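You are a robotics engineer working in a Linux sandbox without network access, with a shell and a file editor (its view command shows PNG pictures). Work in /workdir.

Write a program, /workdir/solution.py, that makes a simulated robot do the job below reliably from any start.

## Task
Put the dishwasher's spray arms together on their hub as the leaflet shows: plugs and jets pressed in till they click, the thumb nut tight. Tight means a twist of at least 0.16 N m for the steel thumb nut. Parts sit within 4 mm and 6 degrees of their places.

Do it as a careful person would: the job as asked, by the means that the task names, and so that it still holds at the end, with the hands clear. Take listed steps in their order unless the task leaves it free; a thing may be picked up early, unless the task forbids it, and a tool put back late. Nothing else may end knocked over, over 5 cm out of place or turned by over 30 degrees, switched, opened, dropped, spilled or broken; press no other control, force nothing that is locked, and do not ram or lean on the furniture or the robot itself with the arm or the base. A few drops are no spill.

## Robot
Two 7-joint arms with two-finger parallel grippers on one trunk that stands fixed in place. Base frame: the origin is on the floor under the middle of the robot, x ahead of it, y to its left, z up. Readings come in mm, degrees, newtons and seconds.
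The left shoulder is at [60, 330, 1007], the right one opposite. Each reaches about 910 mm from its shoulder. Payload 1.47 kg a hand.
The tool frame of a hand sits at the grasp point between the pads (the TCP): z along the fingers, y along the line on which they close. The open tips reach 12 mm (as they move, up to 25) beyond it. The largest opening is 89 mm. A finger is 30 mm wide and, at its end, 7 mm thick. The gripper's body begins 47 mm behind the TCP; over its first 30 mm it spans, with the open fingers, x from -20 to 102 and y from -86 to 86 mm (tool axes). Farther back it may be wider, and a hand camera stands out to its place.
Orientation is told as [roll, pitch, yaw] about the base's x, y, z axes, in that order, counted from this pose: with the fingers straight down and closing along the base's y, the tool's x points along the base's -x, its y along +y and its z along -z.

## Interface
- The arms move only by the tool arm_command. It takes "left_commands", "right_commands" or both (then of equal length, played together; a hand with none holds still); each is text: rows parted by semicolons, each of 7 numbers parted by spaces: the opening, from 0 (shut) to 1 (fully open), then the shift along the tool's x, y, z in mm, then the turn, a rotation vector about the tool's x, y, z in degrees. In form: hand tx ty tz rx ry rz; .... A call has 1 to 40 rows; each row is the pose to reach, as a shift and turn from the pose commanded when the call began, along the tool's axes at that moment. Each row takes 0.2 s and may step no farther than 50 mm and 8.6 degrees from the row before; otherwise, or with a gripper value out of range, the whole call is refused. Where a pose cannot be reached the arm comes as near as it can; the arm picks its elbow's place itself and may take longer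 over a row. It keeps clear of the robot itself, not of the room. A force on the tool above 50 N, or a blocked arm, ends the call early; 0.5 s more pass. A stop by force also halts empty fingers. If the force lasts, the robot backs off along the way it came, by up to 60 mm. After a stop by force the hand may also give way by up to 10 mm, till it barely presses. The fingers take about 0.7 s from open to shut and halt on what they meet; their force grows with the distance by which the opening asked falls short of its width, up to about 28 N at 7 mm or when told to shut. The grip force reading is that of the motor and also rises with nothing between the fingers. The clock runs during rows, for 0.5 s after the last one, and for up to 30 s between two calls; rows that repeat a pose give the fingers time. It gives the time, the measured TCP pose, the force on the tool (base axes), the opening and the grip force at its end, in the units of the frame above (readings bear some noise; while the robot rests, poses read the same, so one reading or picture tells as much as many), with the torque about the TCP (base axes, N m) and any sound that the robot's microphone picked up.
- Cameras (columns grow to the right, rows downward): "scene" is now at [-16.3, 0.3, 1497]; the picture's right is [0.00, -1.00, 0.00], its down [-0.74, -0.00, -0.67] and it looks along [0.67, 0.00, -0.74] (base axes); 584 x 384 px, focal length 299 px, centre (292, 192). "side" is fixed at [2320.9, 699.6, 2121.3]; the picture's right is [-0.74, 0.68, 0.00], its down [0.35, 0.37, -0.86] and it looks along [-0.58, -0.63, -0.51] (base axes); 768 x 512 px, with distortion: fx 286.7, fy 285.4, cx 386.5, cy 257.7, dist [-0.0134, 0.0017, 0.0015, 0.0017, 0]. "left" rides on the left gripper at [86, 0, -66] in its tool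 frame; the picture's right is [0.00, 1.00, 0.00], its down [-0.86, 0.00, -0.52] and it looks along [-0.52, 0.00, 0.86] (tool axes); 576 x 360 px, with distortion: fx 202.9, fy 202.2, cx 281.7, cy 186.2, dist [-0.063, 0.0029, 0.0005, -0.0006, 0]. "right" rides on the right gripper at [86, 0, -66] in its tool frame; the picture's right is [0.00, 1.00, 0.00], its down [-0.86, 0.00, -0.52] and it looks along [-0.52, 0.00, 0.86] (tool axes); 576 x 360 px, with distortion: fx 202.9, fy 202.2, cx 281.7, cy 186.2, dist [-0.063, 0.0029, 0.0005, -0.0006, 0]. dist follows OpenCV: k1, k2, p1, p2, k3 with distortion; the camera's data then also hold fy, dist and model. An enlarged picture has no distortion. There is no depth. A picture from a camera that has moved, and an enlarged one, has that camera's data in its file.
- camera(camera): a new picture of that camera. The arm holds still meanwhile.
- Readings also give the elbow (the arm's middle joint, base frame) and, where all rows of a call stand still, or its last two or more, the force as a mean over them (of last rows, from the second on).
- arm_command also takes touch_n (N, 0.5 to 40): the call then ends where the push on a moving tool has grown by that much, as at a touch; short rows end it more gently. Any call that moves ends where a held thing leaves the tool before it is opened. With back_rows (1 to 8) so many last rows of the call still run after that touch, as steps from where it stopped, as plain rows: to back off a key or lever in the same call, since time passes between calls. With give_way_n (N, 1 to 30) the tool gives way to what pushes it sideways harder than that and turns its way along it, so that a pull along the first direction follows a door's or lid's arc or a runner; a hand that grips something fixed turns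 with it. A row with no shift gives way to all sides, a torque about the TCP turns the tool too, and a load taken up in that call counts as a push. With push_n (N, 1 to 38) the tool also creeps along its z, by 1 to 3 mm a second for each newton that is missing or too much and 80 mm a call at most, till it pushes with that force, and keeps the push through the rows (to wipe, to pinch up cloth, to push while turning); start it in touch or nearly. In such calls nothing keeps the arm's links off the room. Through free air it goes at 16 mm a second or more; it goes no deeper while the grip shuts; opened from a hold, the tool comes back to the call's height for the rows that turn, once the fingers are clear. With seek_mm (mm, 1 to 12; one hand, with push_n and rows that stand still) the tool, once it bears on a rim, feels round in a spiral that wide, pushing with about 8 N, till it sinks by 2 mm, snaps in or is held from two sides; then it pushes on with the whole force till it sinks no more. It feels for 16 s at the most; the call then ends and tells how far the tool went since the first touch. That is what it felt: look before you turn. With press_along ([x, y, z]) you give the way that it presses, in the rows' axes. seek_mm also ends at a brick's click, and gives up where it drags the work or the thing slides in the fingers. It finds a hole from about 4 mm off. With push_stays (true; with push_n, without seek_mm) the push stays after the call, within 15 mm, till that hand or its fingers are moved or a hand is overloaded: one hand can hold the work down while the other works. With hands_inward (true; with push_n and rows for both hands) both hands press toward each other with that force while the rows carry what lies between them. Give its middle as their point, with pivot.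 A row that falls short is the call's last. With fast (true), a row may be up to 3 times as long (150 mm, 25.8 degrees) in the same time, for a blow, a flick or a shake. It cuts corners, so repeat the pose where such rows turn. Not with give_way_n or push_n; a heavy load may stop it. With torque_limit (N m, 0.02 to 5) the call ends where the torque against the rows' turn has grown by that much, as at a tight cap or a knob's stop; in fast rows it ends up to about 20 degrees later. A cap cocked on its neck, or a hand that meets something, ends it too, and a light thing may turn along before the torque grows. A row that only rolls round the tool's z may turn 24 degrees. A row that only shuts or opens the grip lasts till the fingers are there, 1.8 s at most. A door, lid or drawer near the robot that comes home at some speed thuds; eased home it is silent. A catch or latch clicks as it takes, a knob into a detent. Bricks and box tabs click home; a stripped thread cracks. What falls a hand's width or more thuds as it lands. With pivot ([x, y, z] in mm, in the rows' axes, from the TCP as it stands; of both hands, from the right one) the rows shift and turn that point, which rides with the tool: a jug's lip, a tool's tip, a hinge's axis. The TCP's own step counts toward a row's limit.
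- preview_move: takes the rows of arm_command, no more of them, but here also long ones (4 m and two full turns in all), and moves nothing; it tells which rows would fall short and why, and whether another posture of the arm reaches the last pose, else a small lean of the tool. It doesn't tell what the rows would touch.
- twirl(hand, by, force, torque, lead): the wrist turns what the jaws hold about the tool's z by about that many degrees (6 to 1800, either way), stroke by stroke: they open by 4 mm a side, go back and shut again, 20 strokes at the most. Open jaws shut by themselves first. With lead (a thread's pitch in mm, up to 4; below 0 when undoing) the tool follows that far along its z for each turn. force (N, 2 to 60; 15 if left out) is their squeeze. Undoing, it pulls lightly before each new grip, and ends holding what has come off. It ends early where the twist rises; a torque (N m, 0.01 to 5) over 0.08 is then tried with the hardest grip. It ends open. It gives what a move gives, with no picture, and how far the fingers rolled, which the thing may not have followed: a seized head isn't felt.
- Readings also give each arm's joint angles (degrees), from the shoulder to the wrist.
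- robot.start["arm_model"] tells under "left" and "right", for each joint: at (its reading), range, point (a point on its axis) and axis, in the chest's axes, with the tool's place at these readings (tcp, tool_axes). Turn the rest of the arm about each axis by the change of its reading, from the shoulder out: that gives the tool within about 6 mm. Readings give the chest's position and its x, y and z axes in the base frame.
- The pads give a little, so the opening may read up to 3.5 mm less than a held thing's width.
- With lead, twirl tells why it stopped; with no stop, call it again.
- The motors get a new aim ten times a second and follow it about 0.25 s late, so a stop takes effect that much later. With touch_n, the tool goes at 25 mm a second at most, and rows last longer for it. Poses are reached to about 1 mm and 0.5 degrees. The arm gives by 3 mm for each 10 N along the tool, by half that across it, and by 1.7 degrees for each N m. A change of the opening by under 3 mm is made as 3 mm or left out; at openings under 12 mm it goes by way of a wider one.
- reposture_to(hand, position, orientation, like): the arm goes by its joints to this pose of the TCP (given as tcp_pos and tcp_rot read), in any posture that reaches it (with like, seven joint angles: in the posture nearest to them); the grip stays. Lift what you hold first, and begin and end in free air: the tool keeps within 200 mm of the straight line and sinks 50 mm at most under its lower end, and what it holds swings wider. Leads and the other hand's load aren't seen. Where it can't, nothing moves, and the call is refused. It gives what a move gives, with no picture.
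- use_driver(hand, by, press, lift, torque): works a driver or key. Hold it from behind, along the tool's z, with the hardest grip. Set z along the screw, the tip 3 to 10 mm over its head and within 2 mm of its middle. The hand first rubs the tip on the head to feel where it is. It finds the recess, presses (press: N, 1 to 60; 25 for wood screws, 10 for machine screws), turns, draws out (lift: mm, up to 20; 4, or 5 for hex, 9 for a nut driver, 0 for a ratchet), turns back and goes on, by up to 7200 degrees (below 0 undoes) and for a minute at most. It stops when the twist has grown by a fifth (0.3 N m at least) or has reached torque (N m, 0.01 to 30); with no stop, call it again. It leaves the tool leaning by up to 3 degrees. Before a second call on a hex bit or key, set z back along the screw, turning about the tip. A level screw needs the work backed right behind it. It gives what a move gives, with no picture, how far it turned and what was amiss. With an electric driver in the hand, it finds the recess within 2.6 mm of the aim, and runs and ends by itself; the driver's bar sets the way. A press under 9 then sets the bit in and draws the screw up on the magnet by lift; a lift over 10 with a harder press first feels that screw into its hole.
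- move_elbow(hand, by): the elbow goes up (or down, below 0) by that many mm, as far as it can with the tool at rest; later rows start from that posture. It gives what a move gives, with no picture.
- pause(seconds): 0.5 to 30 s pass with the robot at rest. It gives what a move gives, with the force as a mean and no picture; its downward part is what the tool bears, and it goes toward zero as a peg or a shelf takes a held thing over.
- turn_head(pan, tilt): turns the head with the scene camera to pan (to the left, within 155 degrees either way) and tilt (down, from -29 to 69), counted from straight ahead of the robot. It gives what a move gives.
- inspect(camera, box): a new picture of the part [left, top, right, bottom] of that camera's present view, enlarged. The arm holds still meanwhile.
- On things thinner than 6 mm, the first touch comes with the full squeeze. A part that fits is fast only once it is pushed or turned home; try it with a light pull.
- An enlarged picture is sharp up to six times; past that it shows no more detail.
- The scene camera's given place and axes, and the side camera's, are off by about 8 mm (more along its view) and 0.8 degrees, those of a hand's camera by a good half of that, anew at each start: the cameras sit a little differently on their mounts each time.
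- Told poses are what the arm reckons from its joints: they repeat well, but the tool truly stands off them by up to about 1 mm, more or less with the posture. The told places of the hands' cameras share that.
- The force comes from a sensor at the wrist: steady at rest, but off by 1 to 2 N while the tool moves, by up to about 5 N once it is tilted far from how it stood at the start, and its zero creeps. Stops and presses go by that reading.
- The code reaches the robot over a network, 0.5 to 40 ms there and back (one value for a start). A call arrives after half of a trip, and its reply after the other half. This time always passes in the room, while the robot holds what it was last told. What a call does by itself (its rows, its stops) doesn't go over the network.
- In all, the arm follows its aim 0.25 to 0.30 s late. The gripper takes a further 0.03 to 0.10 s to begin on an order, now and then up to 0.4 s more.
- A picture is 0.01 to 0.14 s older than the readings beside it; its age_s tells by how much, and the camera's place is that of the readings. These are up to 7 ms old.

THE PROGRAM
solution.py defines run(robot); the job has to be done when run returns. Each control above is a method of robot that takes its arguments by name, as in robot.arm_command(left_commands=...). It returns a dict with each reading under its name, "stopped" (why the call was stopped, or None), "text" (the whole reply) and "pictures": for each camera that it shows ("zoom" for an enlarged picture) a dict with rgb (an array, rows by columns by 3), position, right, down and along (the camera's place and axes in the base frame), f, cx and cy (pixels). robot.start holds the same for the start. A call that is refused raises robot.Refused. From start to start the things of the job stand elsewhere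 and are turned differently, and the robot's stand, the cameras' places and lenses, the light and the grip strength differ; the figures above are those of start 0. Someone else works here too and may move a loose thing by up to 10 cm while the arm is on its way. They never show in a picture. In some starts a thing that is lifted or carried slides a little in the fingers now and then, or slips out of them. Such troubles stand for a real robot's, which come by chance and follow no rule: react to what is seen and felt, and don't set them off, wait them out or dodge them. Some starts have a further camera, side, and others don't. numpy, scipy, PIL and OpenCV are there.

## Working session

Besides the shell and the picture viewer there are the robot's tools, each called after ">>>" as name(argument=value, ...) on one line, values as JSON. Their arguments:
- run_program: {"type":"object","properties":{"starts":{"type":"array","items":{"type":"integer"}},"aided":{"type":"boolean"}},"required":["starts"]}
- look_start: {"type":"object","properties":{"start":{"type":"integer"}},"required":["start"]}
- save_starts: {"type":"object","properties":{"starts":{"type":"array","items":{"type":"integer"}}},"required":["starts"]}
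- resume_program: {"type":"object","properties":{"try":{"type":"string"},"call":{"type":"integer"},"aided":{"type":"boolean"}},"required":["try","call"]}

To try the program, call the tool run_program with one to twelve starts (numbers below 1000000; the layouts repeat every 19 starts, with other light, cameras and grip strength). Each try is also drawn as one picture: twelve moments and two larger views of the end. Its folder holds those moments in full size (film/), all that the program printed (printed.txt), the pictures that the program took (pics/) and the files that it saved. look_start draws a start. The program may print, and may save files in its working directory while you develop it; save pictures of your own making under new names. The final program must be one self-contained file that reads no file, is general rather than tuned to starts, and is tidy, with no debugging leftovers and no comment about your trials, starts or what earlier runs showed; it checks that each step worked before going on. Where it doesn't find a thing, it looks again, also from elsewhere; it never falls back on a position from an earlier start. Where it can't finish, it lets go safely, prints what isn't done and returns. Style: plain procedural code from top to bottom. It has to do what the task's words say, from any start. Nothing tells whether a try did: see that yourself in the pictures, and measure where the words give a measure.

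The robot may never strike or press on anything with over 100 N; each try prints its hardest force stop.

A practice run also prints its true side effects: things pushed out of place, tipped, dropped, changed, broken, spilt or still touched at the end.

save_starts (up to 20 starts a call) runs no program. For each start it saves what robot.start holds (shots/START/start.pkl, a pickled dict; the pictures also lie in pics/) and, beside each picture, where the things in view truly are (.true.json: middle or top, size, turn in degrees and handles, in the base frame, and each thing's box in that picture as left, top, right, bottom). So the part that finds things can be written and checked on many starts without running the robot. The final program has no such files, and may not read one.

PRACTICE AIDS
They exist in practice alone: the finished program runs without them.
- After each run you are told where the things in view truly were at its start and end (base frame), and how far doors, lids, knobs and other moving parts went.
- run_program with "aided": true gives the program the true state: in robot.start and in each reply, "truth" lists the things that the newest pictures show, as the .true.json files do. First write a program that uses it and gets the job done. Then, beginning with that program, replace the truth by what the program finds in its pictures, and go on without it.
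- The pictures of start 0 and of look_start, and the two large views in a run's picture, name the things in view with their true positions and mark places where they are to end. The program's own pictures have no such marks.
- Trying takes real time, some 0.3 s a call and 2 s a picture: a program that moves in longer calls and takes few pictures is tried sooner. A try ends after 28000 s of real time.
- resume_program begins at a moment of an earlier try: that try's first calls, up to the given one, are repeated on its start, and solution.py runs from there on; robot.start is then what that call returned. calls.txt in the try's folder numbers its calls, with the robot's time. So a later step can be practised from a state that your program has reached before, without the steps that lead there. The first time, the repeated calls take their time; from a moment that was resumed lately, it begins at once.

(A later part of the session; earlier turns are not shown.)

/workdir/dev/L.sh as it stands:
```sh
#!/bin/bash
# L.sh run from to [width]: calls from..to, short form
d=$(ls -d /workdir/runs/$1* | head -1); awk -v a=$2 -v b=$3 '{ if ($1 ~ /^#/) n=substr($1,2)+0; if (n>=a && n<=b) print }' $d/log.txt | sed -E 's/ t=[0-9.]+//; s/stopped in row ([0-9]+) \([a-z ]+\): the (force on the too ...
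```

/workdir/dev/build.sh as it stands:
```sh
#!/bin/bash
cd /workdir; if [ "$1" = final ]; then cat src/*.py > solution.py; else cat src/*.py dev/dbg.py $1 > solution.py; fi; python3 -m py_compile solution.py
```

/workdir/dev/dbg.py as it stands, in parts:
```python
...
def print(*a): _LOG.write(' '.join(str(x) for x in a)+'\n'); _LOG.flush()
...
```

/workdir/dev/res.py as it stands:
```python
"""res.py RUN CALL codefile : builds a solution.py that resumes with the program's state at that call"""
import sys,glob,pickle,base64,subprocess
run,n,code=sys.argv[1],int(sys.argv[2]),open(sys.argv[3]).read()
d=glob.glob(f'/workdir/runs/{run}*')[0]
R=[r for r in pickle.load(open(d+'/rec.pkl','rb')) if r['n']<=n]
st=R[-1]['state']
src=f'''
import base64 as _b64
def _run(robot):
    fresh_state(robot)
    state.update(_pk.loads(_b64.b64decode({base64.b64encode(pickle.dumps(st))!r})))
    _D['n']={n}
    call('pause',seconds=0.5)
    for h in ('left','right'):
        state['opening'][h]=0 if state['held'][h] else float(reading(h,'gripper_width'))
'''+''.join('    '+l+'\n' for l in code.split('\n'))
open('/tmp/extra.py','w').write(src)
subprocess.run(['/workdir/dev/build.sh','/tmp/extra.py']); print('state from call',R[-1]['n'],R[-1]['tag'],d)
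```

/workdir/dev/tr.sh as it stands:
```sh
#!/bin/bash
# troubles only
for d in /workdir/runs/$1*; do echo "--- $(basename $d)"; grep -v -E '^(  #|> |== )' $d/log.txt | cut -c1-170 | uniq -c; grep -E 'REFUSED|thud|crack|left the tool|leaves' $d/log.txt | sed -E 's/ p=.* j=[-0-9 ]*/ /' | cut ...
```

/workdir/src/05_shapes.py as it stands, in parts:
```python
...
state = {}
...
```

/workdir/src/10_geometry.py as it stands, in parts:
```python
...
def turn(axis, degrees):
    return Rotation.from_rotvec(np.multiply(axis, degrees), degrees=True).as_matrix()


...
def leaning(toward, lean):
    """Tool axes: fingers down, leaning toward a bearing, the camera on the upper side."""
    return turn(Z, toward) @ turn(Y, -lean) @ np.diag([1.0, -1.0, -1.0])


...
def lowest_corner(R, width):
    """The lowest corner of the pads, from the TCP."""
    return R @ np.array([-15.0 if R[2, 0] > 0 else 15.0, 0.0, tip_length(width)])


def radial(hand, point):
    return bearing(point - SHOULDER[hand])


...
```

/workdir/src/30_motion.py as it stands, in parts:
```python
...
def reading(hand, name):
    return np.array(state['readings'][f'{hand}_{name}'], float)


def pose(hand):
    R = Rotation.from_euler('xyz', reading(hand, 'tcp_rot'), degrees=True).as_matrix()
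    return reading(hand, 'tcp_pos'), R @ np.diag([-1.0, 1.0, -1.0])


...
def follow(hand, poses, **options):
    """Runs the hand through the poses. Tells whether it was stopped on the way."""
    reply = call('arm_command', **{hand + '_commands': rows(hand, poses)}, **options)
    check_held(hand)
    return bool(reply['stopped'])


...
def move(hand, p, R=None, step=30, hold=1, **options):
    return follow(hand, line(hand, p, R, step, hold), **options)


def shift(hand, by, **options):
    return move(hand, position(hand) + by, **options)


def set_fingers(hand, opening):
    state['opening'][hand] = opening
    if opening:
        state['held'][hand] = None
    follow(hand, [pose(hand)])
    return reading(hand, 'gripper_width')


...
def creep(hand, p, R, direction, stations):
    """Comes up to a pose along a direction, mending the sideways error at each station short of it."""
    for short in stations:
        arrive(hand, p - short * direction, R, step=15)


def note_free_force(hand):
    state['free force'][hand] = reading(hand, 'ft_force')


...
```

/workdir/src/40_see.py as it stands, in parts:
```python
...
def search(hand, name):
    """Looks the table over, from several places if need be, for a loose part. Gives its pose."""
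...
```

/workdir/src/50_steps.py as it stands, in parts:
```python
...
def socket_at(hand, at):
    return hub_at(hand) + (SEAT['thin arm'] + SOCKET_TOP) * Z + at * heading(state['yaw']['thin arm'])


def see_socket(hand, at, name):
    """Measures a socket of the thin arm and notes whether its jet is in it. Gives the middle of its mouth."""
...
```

>>> run_program(starts=[5,7,8,11,12,13], aided=true)

```text
start 5: the program ran to its end; ended at 909 s after 686 calls; force stops 1, the hardest at 50 N; side effects: none; picture: runs/029_start5/film.png
truly, at the start (base frame, mm): spray arm hub middle [768.0, 110.0, 805.0], turned -97.0 degrees; bearing ring middle [595.0, -185.0, 750.0], turned 0.0 degrees; thick wash arm middle [606.0, 211.0, 763.0], turned -93.0 degrees; thin rinse arm middle [536.0, 214.0, 762.0], turned -93.0 degrees; end plug middle [657.0, -188.0, 761.0], turned -1.0 degrees; end plug middle [656.0, -257.0, 761.0], turned 180.0 degrees; blue rinse jet middle [720.0, -188.0, 758.0], turned 0.0 degrees; blue rinse jet middle [774.0, -258.0, 758.0], turned 0.0 degrees; yellow rinse jet middle [719.0, -258.0, 758.0], turned 0.0 degrees; yellow rinse jet middle [775.0, -188.0, 758.0], turned 0.0 degrees; steel thumb nut middle [594.0, -259.0, 753.0], turned 0.0 degrees; jet tray middle [690.0, -222.0, 747.0], turned -90.0 degrees; spray arm tray middle [572.0, 213.0, 747.0], turned -93.0 degrees
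truly, at the end (base frame, mm): spray arm hub middle [742.0, 85.0, 805.0], turned -95.0 degrees; bearing ring middle [742.0, 85.0, 781.0], turned 11.0 degrees; thick wash arm middle [743.0, 85.0, 806.0], turned -92.0 degrees; thin rinse arm middle [742.0, 85.0, 843.0], turned -92.0 degrees; end plug middle [749.0, 294.0, 806.0], turned 178.0 degrees; end plug middle [736.0, -123.0, 806.0], turned -2.0 degrees; blue rinse jet middle [736.0, -85.0, 859.0], turned -27.0 degrees; blue rinse jet middle [749.0, 255.0, 859.0], turned 2.0 degrees; yellow rinse jet middle [745.0, 165.0, 859.0], turned -4.0 degrees; yellow rinse jet middle [740.0, 5.0, 859.0], turned -23.0 degrees; steel thumb nut middle [742.0, 85.0, 871.0], turned -19.0 degrees; spray arm tray middle [572.0, 213.0, 747.0], turned -93.0 degrees; jet tray middle [691.0, -222.0, 747.0], turned -91.0 degrees

start 7: the program ran to its end; ended at 966 s after 710 calls; force stops 0; side effects: none; picture: runs/029_start7/film.png
truly, at the start (base frame, mm): spray arm hub middle [758.0, 145.0, 805.0], turned -91.0 degrees; bearing ring middle [595.0, -177.0, 750.0], turned -3.0 degrees; thick wash arm middle [606.0, 164.0, 763.0], turned -89.0 degrees; thin rinse arm middle [536.0, 162.0, 762.0], turned -89.0 degrees; end plug middle [657.0, -183.0, 761.0], turned -3.0 degrees; end plug middle [652.0, -252.0, 761.0], turned 177.0 degrees; blue rinse jet middle [719.0, -186.0, 758.0], turned -3.0 degrees; blue rinse jet middle [770.0, -259.0, 758.0], turned -3.0 degrees; yellow rinse jet middle [715.0, -256.0, 758.0], turned -3.0 degrees; yellow rinse jet middle [774.0, -190.0, 758.0], turned -3.0 degrees; steel thumb nut middle [590.0, -251.0, 753.0], turned -3.0 degrees; spray arm tray middle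 [572.0, 163.0, 747.0], turned -89.0 degrees; jet tray middle [687.0, -220.0, 747.0], turned -93.0 degrees
truly, at the end (base frame, mm): spray arm hub middle [739.0, 89.0, 805.0], turned -94.0 degrees; bearing ring middle [739.0, 89.0, 781.0], turned 13.0 degrees; thick wash arm middle [740.0, 89.0, 806.0], turned -88.0 degrees; thin rinse arm middle [740.0, 89.0, 843.0], turned -88.0 degrees; end plug middle [733.0, 298.0, 806.0], turned -178.0 degrees; end plug middle [747.0, -120.0, 806.0], turned 2.0 degrees; blue rinse jet middle [733.0, 259.0, 859.0], turned 4.0 degrees; blue rinse jet middle [747.0, -81.0, 859.0], turned -38.0 degrees; yellow rinse jet middle [737.0, 169.0, 859.0], turned -7.0 degrees; yellow rinse jet middle [743.0, 9.0, 859.0], turned -30.0 degrees; steel thumb nut middle [739.0, 89.0, 871.0], turned -22.0 degrees; spray arm tray middle [572.0, 163.0, 747.0], turned -89.0 degrees; jet tray middle [687.0, -218.0, 747.0], turned -93.0 degrees

start 8: the program ran to its end; ended at 864 s after 629 calls; force stops 0; side effects: none; picture: runs/029_start8/film.png
truly, at the start (base frame, mm): spray arm hub middle [768.0, 130.0, 805.0], turned -92.0 degrees; bearing ring middle [535.0, -179.0, 750.0], turned 13.0 degrees; thick wash arm middle [607.0, 185.0, 763.0], turned -86.0 degrees; thin rinse arm middle [537.0, 181.0, 762.0], turned -86.0 degrees; end plug middle [596.0, -168.0, 761.0], turned 13.0 degrees; end plug middle [611.0, -235.0, 761.0], turned -167.0 degrees; blue rinse jet middle [657.0, -153.0, 758.0], turned 13.0 degrees; blue rinse jet middle [726.0, -210.0, 758.0], turned 13.0 degrees; yellow rinse jet middle [673.0, -222.0, 758.0], turned 13.0 degrees; yellow rinse jet middle [711.0, -141.0, 758.0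], turned 13.0 degrees; steel thumb nut middle [551.0, -251.0, 753.0], turned 13.0 degrees; spray arm tray middle [573.0, 183.0, 747.0], turned -86.0 degrees; jet tray middle [636.0, -194.0, 747.0], turned -77.0 degrees
truly, at the end (base frame, mm): spray arm hub middle [746.0, 86.0, 805.0], turned -93.0 degrees; bearing ring middle [747.0, 86.0, 781.0], turned 21.0 degrees; thick wash arm middle [747.0, 86.0, 806.0], turned -86.0 degrees; thin rinse arm middle [747.0, 87.0, 843.0], turned -87.0 degrees; end plug middle [732.0, 295.0, 806.0], turned -176.0 degrees; end plug middle [762.0, -122.0, 806.0], turned 4.0 degrees; blue rinse jet middle [736.0, 256.0, 859.0], turned 15.0 degrees; blue rinse jet middle [757.0, -83.0, 859.0], turned -8.0 degrees; yellow rinse jet middle [742.0, 167.0, 859.0], turned 13.0 degrees; yellow rinse jet middle [751.0, 7.0, 859.0], turned -10.0 degrees; steel thumb nut middle [746.0, 86.0, 871.0], turned 5.0 degrees; spray arm tray middle [573.0, 183.0, 747.0], turned -86.0 degrees; jet tray middle [636.0, -194.0, 747.0], turned -77.0 degrees

start 11: the program ran to its end; ended at 836 s after 636 calls; force stops 0; side effects: none; picture: runs/029_start11/film.png
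truly, at the start (base frame, mm): spray arm hub middle [773.0, 129.0, 805.0], turned -94.0 degrees; bearing ring middle [577.0, -181.0, 750.0], turned -10.0 degrees; thick wash arm middle [605.0, 157.0, 763.0], turned -90.0 degrees; thin rinse arm middle [535.0, 158.0, 762.0], turned -90.0 degrees; end plug middle [638.0, -194.0, 761.0], turned -11.0 degrees; end plug middle [626.0, -262.0, 761.0], turned 170.0 degrees; blue rinse jet middle [700.0, -205.0, 758.0], turned -10.0 degrees; blue rinse jet middle [741.0, -284.0, 758.0], turned -10.0 degrees; yellow rinse jet middle [687.0, -274.0, 758.0], turned -10.0 degrees; yellow rinse jet middle [754.0, -215.0, 758.0], turned -10.0 degrees; steel thumb nut middle [564.0, -254.0, 753.0], turned -10.0 degrees; jet tray middle [664.0, -234.0, 747.0], turned -100.0 degrees; spray arm tray middle [571.0, 158.0, 747.0], turned -90.0 degrees
truly, at the end (base frame, mm): spray arm hub middle [742.0, 89.0, 805.0], turned -95.0 degrees; bearing ring middle [743.0, 89.0, 781.0], turned 3.0 degrees; thick wash arm middle [743.0, 89.0, 806.0], turned -90.0 degrees; thin rinse arm middle [742.0, 89.0, 843.0], turned -89.0 degrees; end plug middle [742.0, 298.0, 806.0], turned -180.0 degrees; end plug middle [744.0, -120.0, 806.0], turned 0.0 degrees; blue rinse jet middle [745.0, -81.0, 859.0], turned -28.0 degrees; blue rinse jet middle [739.0, 259.0, 859.0], turned -1.0 degrees; yellow rinse jet middle [741.0, 169.0, 859.0], turned -9.0 degrees; yellow rinse jet middle [744.0, 9.0, 859.0], turned -27.0 degrees; steel thumb nut middle [742.0, 89.0, 871.0], turned -26.0 degrees; jet tray middle [664.0, -234.0, 747.0], turned -100.0 degrees; spray arm tray middle [571.0, 158.0, 747.0], turned -90.0 degrees

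start 12: the program ran to its end; ended at 872 s after 644 calls; force stops 0; side effects: none; picture: runs/029_start12/film.png
truly, at the start (base frame, mm): spray arm hub middle [771.0, 193.0, 805.0], turned -99.0 degrees; bearing ring middle [567.0, -200.0, 750.0], turned 16.0 degrees; thick wash arm middle [602.0, 224.0, 763.0], turned -93.0 degrees; thin rinse arm middle [532.0, 228.0, 762.0], turned -93.0 degrees; end plug middle [627.0, -186.0, 761.0], turned 16.0 degrees; end plug middle [646.0, -252.0, 761.0], turned -164.0 degrees; blue rinse jet middle [688.0, -168.0, 758.0], turned 16.0 degrees; blue rinse jet middle [760.0, -221.0, 758.0], turned 16.0 degrees; yellow rinse jet middle [707.0, -236.0, 758.0], turned 16.0 degrees; yellow rinse jet middle [741.0, -153.0, 758.0], turned 16.0 degrees; steel thumb nut middle [587.0, -272.0, 753.0], turned 16.0 degrees; spray arm tray middle [568.0, 226.0, 747.0], turned -93.0 degrees; jet tray middle [668.0, -210.0, 747.0], turned -74.0 degrees
truly, at the end (base frame, mm): spray arm hub middle [740.0, 90.0, 805.0], turned -104.0 degrees; bearing ring middle [741.0, 90.0, 781.0], turned 24.0 degrees; thick wash arm middle [741.0, 90.0, 806.0], turned -92.0 degrees; thin rinse arm middle [741.0, 90.0, 843.0], turned -93.0 degrees; end plug middle [749.0, 299.0, 806.0], turned 178.0 degrees; end plug middle [733.0, -118.0, 806.0], turned -2.0 degrees; blue rinse jet middle [732.0, -80.0, 859.0], turned -17.0 degrees; blue rinse jet middle [749.0, 260.0, 859.0], turned 19.0 degrees; yellow rinse jet middle [745.0, 170.0, 859.0], turned 12.0 degrees; yellow rinse jet middle [737.0, 10.0, 859.0], turned -8.0 degrees; steel thumb nut middle [740.0, 90.0, 871.0], turned 2.0 degrees; spray arm tray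 middle [568.0, 226.0, 747.0], turned -93.0 degrees; jet tray middle [668.0, -210.0, 747.0], turned -74.0 degrees

start 13: the program ran to its end; ended at 835 s after 625 calls; force stops 0; side effects: none; picture: runs/029_start13/film.png
truly, at the start (base frame, mm): spray arm hub middle [765.0, 189.0, 805.0], turned -93.0 degrees; bearing ring middle [597.0, -190.0, 750.0], turned -6.0 degrees; thick wash arm middle [599.0, 200.0, 763.0], turned -88.0 degrees; thin rinse arm middle [529.0, 197.0, 762.0], turned -88.0 degrees; end plug middle [658.0, -199.0, 761.0], turned -6.0 degrees; end plug middle [651.0, -267.0, 761.0], turned 174.0 degrees; blue rinse jet middle [721.0, -205.0, 758.0], turned -6.0 degrees; blue rinse jet middle [768.0, -280.0, 758.0], turned -6.0 degrees; yellow rinse jet middle [714.0, -274.0, 758.0], turned -6.0 degrees; yellow rinse jet middle [776.0, -211.0, 758.0], turned -6.0 degrees; steel thumb nut middle [589.0, -263.0, 753.0], turned -6.0 degrees; jet tray middle [687.0, -237.0, 747.0], turned -96.0 degrees; spray arm tray middle [565.0, 198.0, 747.0], turned -88.0 degrees
truly, at the end (base frame, mm): spray arm hub middle [738.0, 89.0, 805.0], turned -90.0 degrees; bearing ring middle [739.0, 88.0, 781.0], turned 10.0 degrees; thick wash arm middle [739.0, 89.0, 806.0], turned -87.0 degrees; thin rinse arm middle [738.0, 88.0, 843.0], turned -89.0 degrees; end plug middle [730.0, 297.0, 806.0], turned -177.0 degrees; end plug middle [748.0, -120.0, 806.0], turned 3.0 degrees; blue rinse jet middle [736.0, 258.0, 859.0], turned -1.0 degrees; blue rinse jet middle [741.0, -82.0, 859.0], turned -25.0 degrees; yellow rinse jet middle [737.0, 168.0, 859.0], turned -3.0 degrees; yellow rinse jet middle [740.0, 8.0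, 859.0], turned -21.0 degrees; steel thumb nut middle [738.0, 89.0, 871.0], turned -24.0 degrees; spray arm tray middle [565.0, 198.0, 747.0], turned -88.0 degrees; jet tray middle [688.0, -236.0, 747.0], turned -96.0 degrees
```

```bash
cd /workdir && dev/tr.sh 029 | grep -v '!! moved'; grep -n -i -E 'above 50|50 N|force on the tool (rose|above|exceed)|backed off' runs/029_start5/log.txt | cut -c1-400; for d in runs/029*; do echo $d $(grep -c 'out of reach' $d/log.txt) $(grep -c 'blocked' $d/log.txt) $(grep -c move_elbow $d/log.txt); done
```

```text
--- 029_start11
  #494 reposture_to REFUSED it found no way there; nothing moved
  #496 reposture_to REFUSED it found no way there; nothing moved
== end # 636 cpu 20
--- 029_start12
  #490 reposture_to REFUSED it found no way there; nothing moved
  #492 reposture_to REFUSED it found no way there; nothing moved
== end # 644 cpu 20
--- 029_start13
== end # 625 cpu 19
--- 029_start5
      1 the thick arm: the thick arm slipped out of the fingers
      1 the thick arm: the thick arm did not go onto the spindle
== end # 686 cpu 22
--- 029_start7
      1 the right blue jet: the blue jet did not click
== end # 710 cpu 21
--- 029_start8
  #484 reposture_to REFUSED it found no way there; nothing moved
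  #486 reposture_to REFUSED it found no way there; nothing moved
== end # 629 cpu 20
108:  #132 t=150.4 l p=607.7 207.3 808.6 r=-0.1 25 87.8 F=0.6 -0.5 0.2 T=0.09 0.07 -0.04 w=49.7 j=-17 31 25 108 18 43 -101  stopped in row 6 (left hand): the force on the tool passed its limit at 50 N (the readings are from after the stop); the commanded pose is now the measured one
runs/029_start11 2 0 2
runs/029_start12 2 4 2
runs/029_start13 0 0 0
runs/029_start5 0 2 0
runs/029_start7 0 8 0
runs/029_start8 2 3 2
```

View /workdir/runs/029_start5/film.png

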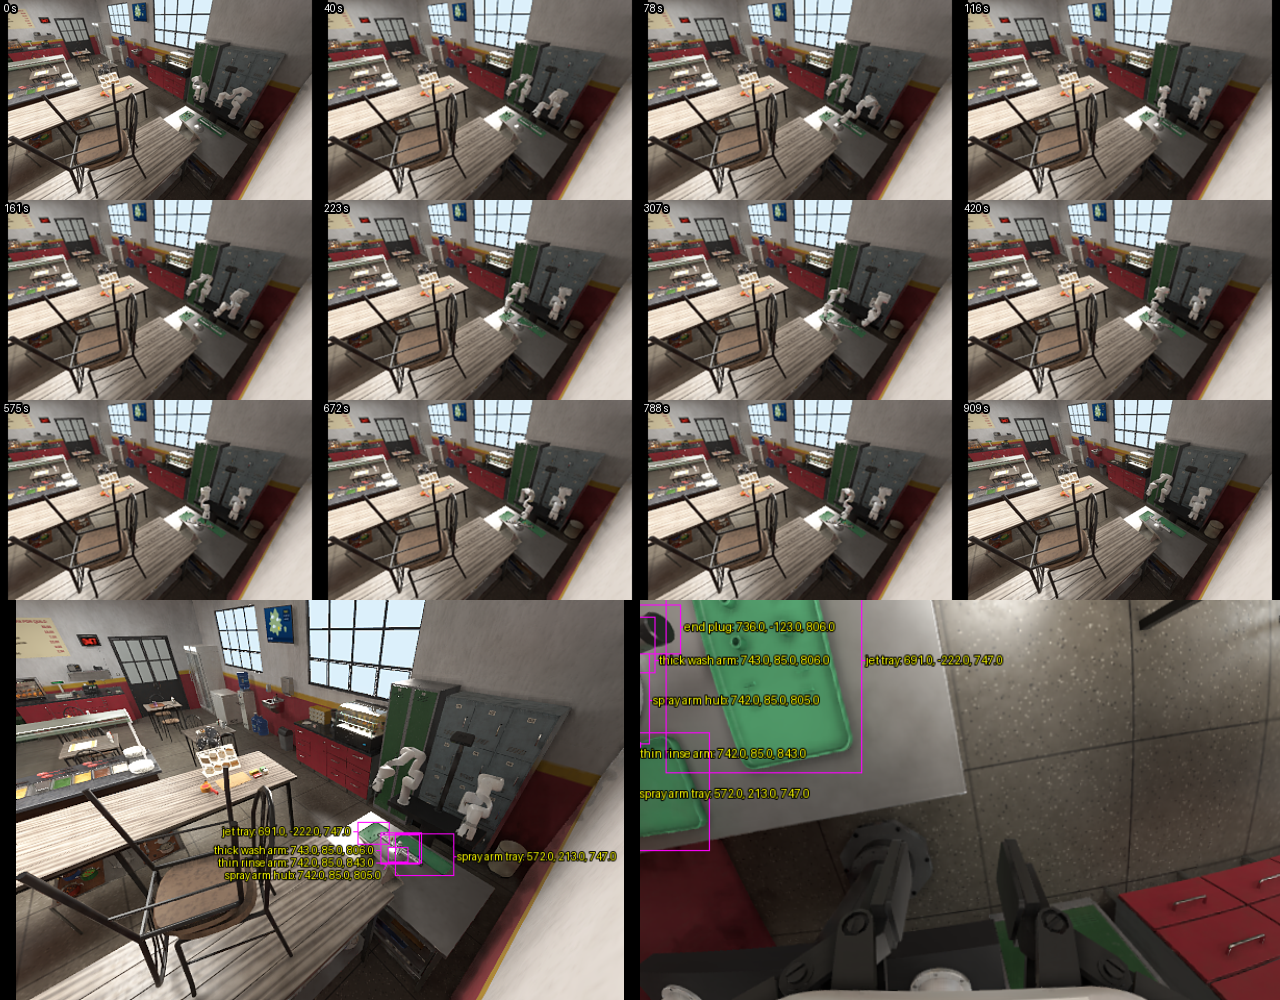

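```bash
cd /workdir && J=1 dev/L.sh 029_start5 122 185 300 | cut -c1-215
```

```text
  #122 l p=606.3 207.9 874.1 r=0.1 25.1 87.9 F=0.5 -0.6 0.1 w=88.3 j=-18 24 26 106 19 52 -99 reposture_to 
  #123 l p=604.7 207.6 873.7 r=0.1 25.1 87.9 F=0.3 -0.3 0.2 w=66.4 j=-19 24 26 107 19 51 -99  
> 44 examine left thick arm 14 q=[0.75, 0.71] [605.9 210.7 762.7] z=[0. 0. 1.] yaw=-92.1 err=[-0.1 -0.3 -0.3] tyaw=-93.0 tilt=0
  #126 l p=606.2 207.8 823.8 r=-0.1 24.7 87.7 F=0 -0.3 0.2 w=66.4 j=-18 29 25 108 18 45 -101  
> 46 examine left thick arm 6 q=[0.77, 0.68] [605.7 210.5 762.5] z=[0. 0. 1.] yaw=-92.1 err=[-0.3 -0.5 -0.5] tyaw=-93.0 tilt=0
  #129 l p=605.2 207.9 810.7 r=0.1 25.1 88.4 F=0.3 -0.5 0.2 w=66.4 j=-18 31 25 109 18 43 -101  
  #130 l p=606 207.7 788.3 r=0.1 25.1 87.8 F=0.3 -0.3 0.3 w=66.4 j=-17 34 25 109 18 41 -102  
  #131 l p=606.2 207.8 788.5 r=0 25 87.8 F=-0.1 0 0.6 w=48.1 j=-17 34 25 109 18 41 -102  
  #132 l p=607.7 207.3 808.6 r=-0.1 25 87.8 F=0.6 -0.5 0.2 w=49.7 j=-17 31 25 108 18 43 -101  stopped in row 6 (left hand): the force on the tool passed its limit at 50 N (the readings are from after the stop); the 
> 47 see_held left q=[0.37] thick arm mid=[-11.3   0.8  25.2] pitch=25.5 err=[ 1.  -4.1 18. ] tyaw=-93.0 tilt=0
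  #134 l p=606.7 207.3 928.8 r=0.1 25 87.9 F=0.4 -0.3 -0.3 w=0.0 j=-19 20 26 103 19 59 -96  
the thick arm: the thick arm slipped out of the fingers
  #135 l p=587.7 203.5 969.4 r=-1.9 29.1 132.9 F=0.3 -0.6 0.2 w=0.0 j=7 -0 2 126 30 33 -59 reposture_to 
  #136 l p=569.4 200.2 1010.4 r=0.1 33.2 -179.9 F=0.6 -0.4 -0.1 w=0.0 j=18 -9 -2 133 -20 26 32 reposture_to 
  #137 l p=570 200.2 1009.2 r=-0.2 32.9 179.9 F=0.3 -0.7 0.2 w=88.8 j=18 -9 -2 132 -20 26 32  
> 50 examine left thick arm 14 q=[0.84, 0.68] [605.6 210.5 762.7] z=[0. 0. 1.] yaw=-92.1 err=[-0.4 -0.5 -0.3] tyaw=-93.0 tilt=0
  #141 l p=587.5 204.2 969.5 r=-1.9 28.8 133.2 F=0 -0.5 0.2 w=88.8 j=24 -0 -14 126 29 33 -58 reposture_to 
  #142 l p=606 208 930.2 r=-0.2 24.9 87.9 F=0.2 -0.5 0.2 w=88.8 j=-24 21 32 103 17 58 -95 reposture_to 
  #143 l p=605.6 207.4 873.2 r=0 25 88.1 F=0.1 -0.6 0.2 w=88.8 j=-18 24 26 107 19 51 -99 reposture_to 
  #144 l p=605.5 207.4 875 r=-0.1 25 87.5 F=0.2 -0.4 0.1 w=65.9 j=-19 24 26 107 19 52 -99  
> 52 examine left thick arm 14 q=[0.75, 0.72] [605.5 210.7 762.7] z=[0. 0. 1.] yaw=-92.3 err=[-0.5 -0.3 -0.3] tyaw=-93.0 tilt=0
  #147 l p=604.9 207.4 823.6 r=0.1 25.1 87.5 F=0.4 -0.6 -0.3 w=65.9 j=-14 29 22 108 21 46 -103 reposture_to 
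  #148 l p=605.8 208.3 824.1 r=0 25 88.1 F=0.3 0 0.3 w=65.9 j=-15 29 22 108 21 45 -102  
> 54 examine left thick arm 6 q=[0.77, 0.68] [605.4 210.4 762.5] z=[0. 0. 1.] yaw=-92.2 err=[-0.6 -0.6 -0.5] tyaw=-93.0 tilt=0
  #151 l p=605.2 207.3 810.6 r=0 25 87.5 F=0.3 -0.3 0.4 w=65.9 j=-14 30 22 109 21 44 -103  
  #152 l p=605.4 207.3 788.4 r=0 25 88 F=0.1 -0.4 0.3 w=65.9 j=-14 33 22 109 21 41 -104  
  #153 l p=605.7 207.3 788.5 r=-0.1 25 88 F=0.1 -0.2 0.3 w=48.1 j=-14 33 22 109 21 41 -104  
  #154 l p=605.9 207 813.4 r=-0.1 25 88 F=0 -0.3 -3.4 w=48.1 j=-14 30 22 109 21 44 -103  
> 55 see_held left q=[0.58] thick arm mid=[-14.6   1.1  23.1] pitch=25.5 err=[-1.1 -0.5 -1.7] tyaw=-93.0 tilt=0
  #156 l p=605.7 207.5 929.7 r=0 25 88.1 F=0.3 -0.1 -4.2 w=48.1 j=-16 19 22 103 21 59 -98  
  #157 l p=679.9 102.4 942.8 r=-0.1 25.6 121.4 F=0.1 -0.6 -3.2 w=48.1 j=3 26 15 95 16 42 -53 reposture_to 
  #158 l p=680 102.7 942.9 r=-0.1 25.6 121.4 F=0.2 -0.6 -3.2 w=48.1 j=3 26 15 95 16 42 -53  
> 57 see_hub left q=[0.6, 0.72] True [741.1  86.  740. ] err=[-0.9  1.  -0.5] tyaw=-95.0 tilt=0
  #161 l p=743.3 84.1 939 r=-0.1 25.6 121.3 F=0.4 -0.4 -4 w=48.1 j=7 40 13 72 11 49 -49  
  #162 l p=744.3 84.2 928.1 r=0 25.2 121.4 F=-0.1 -0.4 -3.5 w=48.1 j=7 41 13 72 11 49 -49  
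> 58 see_held left q=[0.51] thick arm mid=[-15.3   0.7  25.9] pitch=25.8 err=[ 0.2 -0.8  2.2] tyaw=-60.0 tilt=1
  #164 l p=742.6 83.9 926.9 r=-0.1 25.6 121.4 F=0.4 -0.5 -3.6 w=48.1 j=6 41 14 74 11 48 -50  
  #165 l p=743 83.5 923.6 r=-0.3 26.1 120.8 F=0.2 -0.4 -3.6 w=48.1 j=6 41 14 74 12 47 -51  
  #166 l p=742.9 85.1 921.6 r=-0.1 25.6 121.4 F=0.1 -0.7 -3.5 w=48.1 j=6 41 14 74 12 47 -50  
  #167 l p=743.7 84.8 913.3 r=0 25.6 121.4 F=0 -0.1 -1.8 w=48.1 j=6 42 14 75 11 46 -50  STOP5 force on the tool changed
  #168 l p=742.2 84.7 927.2 r=0.1 25.5 121.4 F=0.3 -0.6 -4.5 w=48.1 j=6 41 14 74 11 48 -50  
the thick arm: the thick arm did not go onto the spindle
  #169 l p=678.3 104 945 r=0 25.9 121.4 F=0.3 -0.2 -3.9 w=48.1 j=2 26 16 95 16 42 -53 reposture_to 
  #170 l p=678.5 103.6 945.7 r=-0.1 25.7 121.4 F=0.1 -0.6 -3.4 w=48.1 j=2 26 16 95 15 42 -53  
> 60 see_hub left q=[0.64, 0.72] True [741.4  86.  740.2] err=[-0.6  1.  -0.3] tyaw=-95.0 tilt=0
  #173 l p=743 83.7 942.6 r=-0.1 25.7 121.4 F=0.4 -0.4 -3.9 w=48.1 j=6 40 14 72 11 50 -49  
  #174 l p=743.5 84.1 930.9 r=0 25.7 121.4 F=0.4 -0.6 -3.9 w=48.1 j=6 41 14 73 11 48 -49  
> 61 see_held left q=[0.7] thick arm mid=[-16.6   0.4  27.8] pitch=25.1 err=[ 0.7 -0.6 -0.4] tyaw=-60.0 tilt=1
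  #176 l p=743.9 84.2 929.6 r=-0.4 25.1 121.3 F=0.1 -0.9 -3.5 w=48.1 j=6 41 14 73 10 48 -49  
  #177 l p=743.1 82.4 926 r=0.2 25.3 121.5 F=0.1 -0.8 -3.2 w=48.1 j=6 41 14 73 11 48 -49  
  #178 l p=743.1 83.9 922.6 r=-0.4 25.1 121.3 F=0.3 -0.5 -3.6 w=48.1 j=6 41 14 74 10 47 -49  
  #179 l p=743.6 83.1 838.3 r=-0.3 25.2 121.2 F=1 -2.9 -3.2 w=48.1 j=6 47 14 78 11 38 -52  
  #180 l p=743.4 83 838.3 r=-0.4 25.3 121.3 F=1.8 -2.3 -2.8 w=48.1 j=6 47 14 78 11 37 -52  STOP3 force on the tool changed
  #181 l p=743.5 82.9 838.5 r=-0.3 25.2 121.3 F=0.5 -0.5 0.4 w=64.5 j=6 47 14 78 11 38 -52  
  #182 l p=734.2 97.5 904.7 r=-0.3 25.2 121.3 F=0.2 -0.9 0 w=64.5 j=4 40 15 80 11 44 -51  
  #183 l p=733.8 98.5 929.7 r=-0.3 25.2 121.4 F=0.1 -0.9 -0.5 w=64.5 j=4 38 15 78 11 47 -50  
  #184 l p=651.7 118.2 964.9 r=-0.1 42 160.4 F=-0.2 -0.7 -0.3 w=64.5 j=39 12 -18 123 19 4 -15 reposture_to 
  #185 l p=652.2 118.5 965 r=0 42.1 160 F=0.2 -0.8 -0.1 w=64.5 j=38 12 -17 123 20 4 -17  
> 63 see_hub left q=[0.58, 0.62] True [741.6  86.  739.3] err=[-0.4  1.  -1.2] tyaw=-95.0 tilt=0
> 64 see_arms left q=[0.58] {'ring': -58.7, 'thick arm': -60.0} true [-60.0, -93.0]
== the plugs # 189 cpu 9
```

```bash
cd /workdir && J=1 dev/L.sh 029_start11 480 506 300 | cut -c1-215; echo; n=$(grep '== the right blue' runs/029_start7/log.txt | sed -E 's/.*# ([0-9]+).*/\1/');  m=$(grep '== the left blue' runs/029_start7/log.txt | sed -E 's/.*# ([0-9]+).*/\1/'); dev/L.sh 029_start7 $((n+30)) $m 150
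```

```text
  #482 r p=559.1 -255.2 927.5 r=-0.3 40.2 -171.7 F=0.7 -0.2 -1.7 w=88.9 j=-12 -5 28 148 37 -4 -30 reposture_to 
  #483 r p=558.9 -255.2 859.5 r=0.2 39.8 -171.4 F=0.6 -0.3 -1.8 w=88.9 j=9 8 -0 151 1 -18 -1 reposture_to 
  #484 r p=558.8 -254.1 859.6 r=-0.4 40.4 -171.8 F=0.6 -0.1 -1.7 w=51.5 j=8 8 0 151 -0 -19 1  
> 125 examine right nut 14 q=[0.47] [ 564.6 -253.3  750.5] z=[0. 0. 1.] yaw=0.0 err=[ 0.6  0.7 -2.5] tyaw=-10.0 tilt=0
  #486 r p=559.6 -255 809.8 r=0.2 39.8 -170.9 F=0.5 -0.3 -1.8 w=51.5 j=8 18 0 150 -0 -28 -0  
> 126 examine right nut 6 q=[0.55] [ 564.3 -253.1  751.3] z=[0. 0. 1.] yaw=0.0 err=[ 0.3  0.9 -1.7] tyaw=-10.0 tilt=0
  #488 r p=558.6 -253.5 798.1 r=0.2 39.8 -171.4 F=0.4 -0.1 -1.8 w=51.5 j=9 21 -0 149 1 -30 -0  
  #489 r p=559.6 -253.9 776.1 r=-0.4 40.2 -171.4 F=0.6 -0.3 -1.6 w=51.5 j=8 26 0 148 -1 -34 0  
  #490 r p=559.7 -253.9 776 r=-0.4 40.3 -171.4 F=0.2 -0.2 0.6 w=33.3 j=8 26 0 148 -1 -34 0  
  #491 r p=559.8 -254 800.6 r=-0.4 40.3 -171.4 F=0.6 -0.2 -2.9 w=33.3 j=8 20 1 150 -1 -30 0  
> 127 see_held right q=[0.65] nut mid=[-12.3  -0.4  21.7] pitch=40.6 err=[ 0.4  0.2 -1.9] tyaw=-10.0 tilt=0
  #493 r p=559 -251.3 927.9 r=-0.3 40.3 -171.3 F=0.2 0.7 -2.6 w=33.3 j=14 -5 -6 150 -4 -5 3  
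  #494 reposture_to REFUSED it found no way there; nothing moved
  #495 r p=559.4 -252.4 927.7 r=-0.3 40.3 -171.4 F=0.6 -0.4 -2.8 w=33.3 j=14 -5 -6 150 -4 -5 3 move_elbow right hand out of reach, approached as far as the arm can: row 1
  #496 reposture_to REFUSED it found no way there; nothing moved
  #497 r p=559.2 -253 927.7 r=-0.4 40.3 -171.5 F=0.9 -0.7 -2.8 w=33.3 j=14 -5 -6 150 -4 -5 3 move_elbow right hand out of reach, approached as far as the arm can: row 1
  #498 r p=637.7 -106.2 927.8 r=-0.3 40.3 -145 F=0 0 -2.4 w=33.3 j=47 16 -24 118 64 14 -68  
  #499 r p=716.6 40.8 927.4 r=-0.6 40.7 -118.9 F=-0.4 0.3 -1.7 w=33.3 j=10 41 21 82 24 28 -57 reposture_to 
  #500 r p=716.4 40.4 928 r=-0.5 40.7 -118.9 F=-0.4 0.4 -1.6 w=33.3 j=10 41 21 82 24 28 -57  
> 129 see_hub right q=[0.53, 0.49] True [742.6  89.3 737.4] err=[ 0.6  0.3 -3.1] tyaw=-95.0 tilt=0
  #503 r p=740.2 84.2 925.6 r=0.2 40.5 -118.4 F=-0.4 0.2 -1.6 w=33.3 j=17 50 17 66 19 32 -50  
  #504 r p=741.7 85 913.1 r=-0.7 40.7 -118.4 F=-0.4 0.2 -1.8 w=33.3 j=17 52 18 66 19 32 -51  
> 130 see_held right q=[0.67] nut mid=[-12.8  -0.6  23. ] pitch=39.3 err=[ 0.4  1.1 -2.7] tyaw=43.0 tilt=1
  #506 r p=740.5 85 909.8 r=-0.2 39.1 -118.6 F=-0.6 0.3 -1.7 w=33.3 j=18 52 16 65 18 33 -49  

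  #342 r p=820.8 -60.6 878.3 r=0.3 40.9 -159.8 F=-0.1 -0.3 0.1 w=31.7 
  #343 r p=820.5 -60.8 909.9 r=0.3 40.9 -159.8 F=-0.1 -0.2 0.1 w=31.7 
  #344 r p=821.8 -58.5 915.1 r=-0.1 40.1 -160.5 F=-0.3 -0.3 0 w=31.7 
> 104 see_socket right 170 blue jet q=[0.81] [825.1 -56.7 852.4] True yaw=-58.8 err=[ 0.6  1.1 -2.1] tyaw=-59.0
  #346 r p=821.8 -58.4 915 r=-0.1 40.1 -160.5 F=-0.3 -0.3 -0.1 w=0.0 
  #347 r p=820.8 -57.3 905.7 r=-0.1 40.1 -160.5 F=-0.2 -0.2 0.1 w=0.0 
  #348 r p=821.8 -58.5 901.6 r=0.5 40 -160.1 F=-0.2 -0.3 0 w=0.0 
  #349 r p=822.1 -58.7 894.5 r=0.5 40.2 -160.1 F=-0.1 -0.5 1.4 w=0.0 STOP8 force on the tool changed
  #350 r p=824.9 -57.4 891.8 r=0.3 41.3 -160.3 F=-0.1 -0.4 15.5 w=0.0 
  #351 r p=826.1 -56.3 890.4 r=0.3 42.1 -160.3 F=-0.1 0.1 22.6 w=0.0 
  #352 r p=828.2 -55.3 893.2 r=0.3 43.1 -160.2 F=-0.5 0.1 4.8 w=0.0 stopped in row 10 (right hand): the arm was blocked; the commanded pose is now the
  #353 r p=827.7 -55.3 893.5 r=0.3 42.9 -160.2 F=-0.1 -0.5 3.1 w=0.0 
  #354 r p=827.5 -55.4 893.9 r=0.3 42.8 -160.2 F=-0.1 -0.3 1.5 w=0.0 
  #355 r p=827.6 -55.5 928.3 r=0.4 42.8 -160.2 F=-0.1 -0.1 0 w=0.0 
  #356 r p=648.7 -241.6 954.2 r=-2 28.9 -176.2 F=-0.1 -0.1 0 w=0.0 reposture_to 
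  #357 r p=469.8 -428.9 979.5 r=0.1 15.2 169.9 F=-0.3 0.1 0 w=0.0 reposture_to 
  #358 l p=580.3 266.3 984.8 r=1.5 27.1 175.7 F=0 0.2 0.3 w=52.4 reposture_to 
  #359 l p=689.5 104.3 989.7 r=0.1 39.9 160.4 F=0.1 0.5 0.7 w=52.4 reposture_to 
  #360 l p=688.2 107.5 990.1 r=0.1 40 160.5 F=0.1 0.6 0.7 w=66.4 
> 106 see_hub left q=[0.61, 0.65] True [737.   88.7 739.4] err=[-0.   0.7 -1.1] tyaw=-93.0 tilt=0
  #363 l p=715.4 95.9 918.9 r=0.1 40 160.5 F=-0.3 0.5 0.3 w=66.4 
  #364 l p=730.7 90.9 879.5 r=0.1 40 160.5 F=0.3 0.6 0.9 w=66.4 
  #365 l p=731.1 90.4 880.8 r=-0.4 40.2 160.2 F=0.1 -0.3 2.7 w=35.6 
  #366 l p=732.1 90.1 880.7 r=-0.4 41.2 160.1 F=-4.8 2.5 17.1 w=35.6 
  #367 r p=645.6 -241.6 953.1 r=-1.7 27.2 -176.1 F=0 -0.1 -0.3 w=0.0 reposture_to 
  #368 r p=820.9 -58.3 927.7 r=0 39.9 -160.3 F=-0.3 -0.2 0.1 w=0.0 reposture_to 
  #369 r p=821 -58.4 914.2 r=0.1 39.9 -160.3 F=-0.1 -0.3 0.1 w=32.0 
> 107 see_socket right 170 blue jet q=[0.78] [823.9 -58.2 852.3] True yaw=-59.4 err=[ 0.9  1.  -2.2] tyaw=-60.0
  #371 r p=821.7 -58.4 914.9 r=0.1 40 -160.3 F=-0.1 -0.3 0 w=0.0 
  #372 r p=819.7 -59.4 905.3 r=0.1 40 -160.3 F=-0.1 -0.3 0.1 w=0.0 
  #373 r p=820.8 -59.6 901 r=0.1 39.9 -160.3 F=-0.2 -0.2 0 w=0.0 
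  #374 r p=820.8 -59.5 897.9 r=0.1 40.3 -160.3 F=-0.3 -0.3 0.1 w=0.0 STOP6 force on the tool changed
  #375 r p=824.8 -57.7 892.9 r=-0.1 42.4 -160.4 F=-3.7 -1.3 24.3 w=0.0 
  #376 r p=827.2 -56.1 894.2 r=-0.2 43.7 -160.4 F=-2.2 0.1 4.1 w=0.0 stopped in row 10 (right hand): the arm was blocked; the commanded pose is now th
  #377 r p=835.8 -56.2 882.4 r=0 46.8 -160.4 F=-0.5 -0.2 -1.4 w=0.0 stopped in row 10 (right hand): the arm was blocked; the commanded pose is now the
  #378 r p=841.9 -55.2 860.1 r=0.2 48.4 -160.3 F=-0.3 -0.3 -0.4 w=0.0 stopped in row 10 (right hand): the arm was blocked; the commanded pose is now t
  #379 r p=843.6 -55.1 899.3 r=0.2 49 -160.3 F=-0.2 -0.3 -0.1 w=0.0 
  #380 r p=843.6 -54.9 928.1 r=0.2 49 -160.3 F=-0.1 -0.3 0.1 w=0.0 
  #381 r p=657.6 -241.9 953.8 r=-2.4 32 -176.2 F=-0.1 -0.2 -0.1 w=0.0 reposture_to 
  #382 r p=470.1 -430.2 980.3 r=-0.1 15.3 169.9 F=0 -0.5 -0.3 w=0.0 reposture_to 
  #383 l p=734.8 89.5 880.4 r=-2.3 42.2 160.3 F=1.5 -0.1 1 w=34.7 
  #384 l p=733.6 90.4 880.6 r=-2.3 42.2 160.3 F=0 0.4 1.2 w=64.4 
  #385 l p=692.1 104.8 990.6 r=-2.3 42.2 160.3 F=0.2 0.8 1.1 w=64.4 
the right blue jet: the blue jet did not click
  #386 l p=580.7 267.9 985 r=1 29 176.1 F=0.3 0.4 1.1 w=64.4 reposture_to 
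  #387 l p=471.3 429.2 980.4 r=0.1 14.9 -169.9 F=0.5 0.7 1.2 w=64.4 reposture_to 
  #388 r p=645.9 -243.1 954 r=-1.7 27.1 -176.1 F=0.2 0.1 -0.1 w=0.0 reposture_to 
  #389 r p=819.4 -59.8 928 r=-0.1 40.1 -160.6 F=-0.3 -0.3 -0.1 w=0.0 reposture_to 
  #390 r p=819.8 -58.4 914.4 r=-0.1 40.1 -160.6 F=-0.2 -0.2 0 w=32.0 
> 108 see_socket right 170 blue jet q=[0.75] [813.3 -61.9 852.3] True yaw=-63.1 err=[-0.2  0.9 -2.2] tyaw=-64.0
  #392 r p=819.9 -58.8 914.3 r=-0.1 40.1 -160.1 F=-0.1 -0.2 0.1 w=0.0 
  #393 r p=808.8 -63.1 906.1 r=0.5 40 -160.2 F=-0.2 -0.2 -0.2 w=0.0 
  #394 r p=810.5 -63.8 901.6 r=-0.3 39.6 -160.7 F=-0.3 -0.2 0.1 w=0.0 
  #395 r p=810.7 -63.3 894.1 r=-0.2 40.1 -160.6 F=-0.2 -0.5 1.4 w=0.0 STOP8 force on the tool changed
  #396 r p=812.9 -62.7 891.8 r=-0.2 41.3 -160.6 F=-0.6 -0.7 15.3 w=0.0 
  #397 r p=814.7 -61.5 890.5 r=-0.1 42.2 -160.6 F=-0.4 -0.6 23 w=0.0 
  #398 r p=817 -59.9 892.1 r=-0.2 43.1 -160.5 F=-0.8 0.2 4.3 w=0.0 heard: snap | stopped in row 10 (right hand): the arm was blocked; the commanded po
  #399 r p=816.2 -60.4 892.5 r=-0.2 43 -160.6 F=-0.3 -0.1 3 w=0.0 
  #400 r p=816.4 -61.6 925.5 r=-0.1 42.8 -160.6 F=-0.1 -0.2 0 w=0.0 
== the left blue jet # 400 cpu 15
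```

```bash
cd /workdir && python3 - <<'E'
import re,glob
for d in sorted(glob.glob('runs/02[789]*')):
    out=[];cur=None
    for l in open(d+'/log.txt'):
        if l.startswith('=='):
            if cur: out.append(cur)
            cur=[l.split('#')[0][7:].strip(),0,[]] if ('jet' in l or 'plugs' in l) else None
        elif cur and l.startswith('  #'):
            F=[float(v) for v in re.search(r'F=(\S+) (\S+) (\S+)',l).groups()] if 'F=' in l else [0,0,0]
            n=sum(v*v for v in F)**.5
            if 'snap' in l: cur[2].append(f"{cur[1]:.0f}-{'B' if 'blocked' in l else round(n)}")
            cur[1]=max(cur[1],n)
    print(d[5:],' | '.join(' '.join(c[2]) for c in out))
E
cat > /tmp/c.py <<'E'
name,at,hand='blue jet',170,'right'
state['filled']={170}
mouth=see_socket(hand,at,name)
tool=leaning(radial(hand,mouth),40)
set_fingers(hand,0)
def corner():
    p,R=pose(hand); return p+lowest_corner(R,0)
for tilt,force in ((0,20),(15,20),(25,20),(20,26)):
    mouth=socket_at(hand,at)
    move(hand,mouth+34*Z-lowest_corner(tool,0),tool)
    set_fingers(hand,32); mouth=see_socket(hand,at,name); set_fingers(hand,0)
    creep(hand, mouth + 21 * Z - lowest_corner(tool, 0), tool, -Z, (4, 0))
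    note_free_force(hand)
    shift(hand, -20 * Z, step=2, touch_n=4)
    c0=corner()
    way=turn(tool[:,1],-tilt)@-Z
    follow(hand, [pose(hand)] * 10, push_n=force, press_along=(way @ pose(hand)[1]).tolist())
    print('tilt',tilt,force,'way',way.round(2),'drift',(corner()-c0)@turn(Z,radial(hand,mouth)),'F',reading(hand,'ft_force'))
    shift(hand,-20*way,step=4)
E
python3 dev/res.py 029_start7 345 /tmp/c.py
```

```text
027_start0 2-20 20-16 20-28 28-24 | 17-23 | 16-23 | 16-24 | 15-23
027_start1 3-22 22-15 | 23-B | 16-23 | 3-16 | 16-23
027_start2 2-19 19-18 19-27 27-26 | 16-22 | 15-23 | 23-B | 22-B
027_start4 22-32 32-21 | 16-23 | 23-B | 27-B | 2-16
028_start2 2-21 21-16 21-30 30-23 | 15-23 | 15-23 | 23-B | 22-B
028_start5 
028_start6 1-20 20-16 29-36 36-28 | 15-22 | 16-23 | 23-B | 15-22
028_start7 
029_start11 3-20 20-17 | 13-21 | 14-21 | 15-21 | 14-21
029_start12 2-21 21-16 29-B 29-B | 23-B | 22-B | 16-23 | 2-16
029_start13 19-29 29-23 | 15-22 | 15-22 | 16-22 | 16-22
029_start5 18-27 27-26 | 16-23 | 23-B | 23-B | 16-23
029_start7 2-20 20-16 20-29 29-23 | 25-B | 16-23 | 26-B | 16-23
029_start8 20-28 28-25 | 2-16 | 23-B | 22-B | 23-B
state from call 345 see_socket /workdir/runs/029_start7
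```

>>> resume_program(try="029_start7", call=345, aided=true)

```text
start 7: the program ran to its end; ended at 435 s after 39 calls; force stops 0; side effects: sa jet1 is still touched; picture: runs/030_start7/film.png
truly, at the start (base frame, mm): spray arm hub middle [758.0, 145.0, 805.0], turned -91.0 degrees; bearing ring middle [595.0, -177.0, 750.0], turned -3.0 degrees; thick wash arm middle [606.0, 164.0, 763.0], turned -89.0 degrees; thin rinse arm middle [536.0, 162.0, 762.0], turned -89.0 degrees; end plug middle [657.0, -183.0, 761.0], turned -3.0 degrees; end plug middle [652.0, -252.0, 761.0], turned 177.0 degrees; blue rinse jet middle [719.0, -186.0, 758.0], turned -3.0 degrees; blue rinse jet middle [770.0, -259.0, 758.0], turned -3.0 degrees; yellow rinse jet middle [715.0, -256.0, 758.0], turned -3.0 degrees; yellow rinse jet middle [774.0, -190.0, 758.0], turned -3.0 degrees; steel thumb nut middle [590.0, -251.0, 753.0], turned -3.0 degrees; spray arm tray middle [572.0, 163.0, 747.0], turned -89.0 degrees; jet tray middle [687.0, -220.0, 747.0], turned -93.0 degrees
truly, at the end (base frame, mm): spray arm hub middle [737.0, 88.0, 805.0], turned -93.0 degrees; bearing ring middle [737.0, 88.0, 781.0], turned 15.0 degrees; thick wash arm middle [737.0, 88.0, 806.0], turned -57.0 degrees; thin rinse arm middle [737.0, 88.0, 844.0], turned -61.0 degrees; end plug middle [624.0, 264.0, 807.0], turned -147.0 degrees; end plug middle [850.0, -87.0, 805.0], turned 33.0 degrees; blue rinse jet middle [719.0, -186.0, 758.0], turned -3.0 degrees; blue rinse jet middle [821.0, -61.0, 851.0], turned 10.0 degrees; yellow rinse jet middle [715.0, -256.0, 758.0], turned -3.0 degrees; yellow rinse jet middle [774.0, -189.0, 758.0], turned -3.0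 degrees; steel thumb nut middle [590.0, -251.0, 753.0], turned -3.0 degrees; jet tray middle [687.0, -219.0, 747.0], turned -93.0 degrees; leaflet middle [979.0, 127.0, 873.0], turned -91.0 degrees; spray arm tray middle [572.0, 163.0, 747.0], turned -89.0 degrees
```

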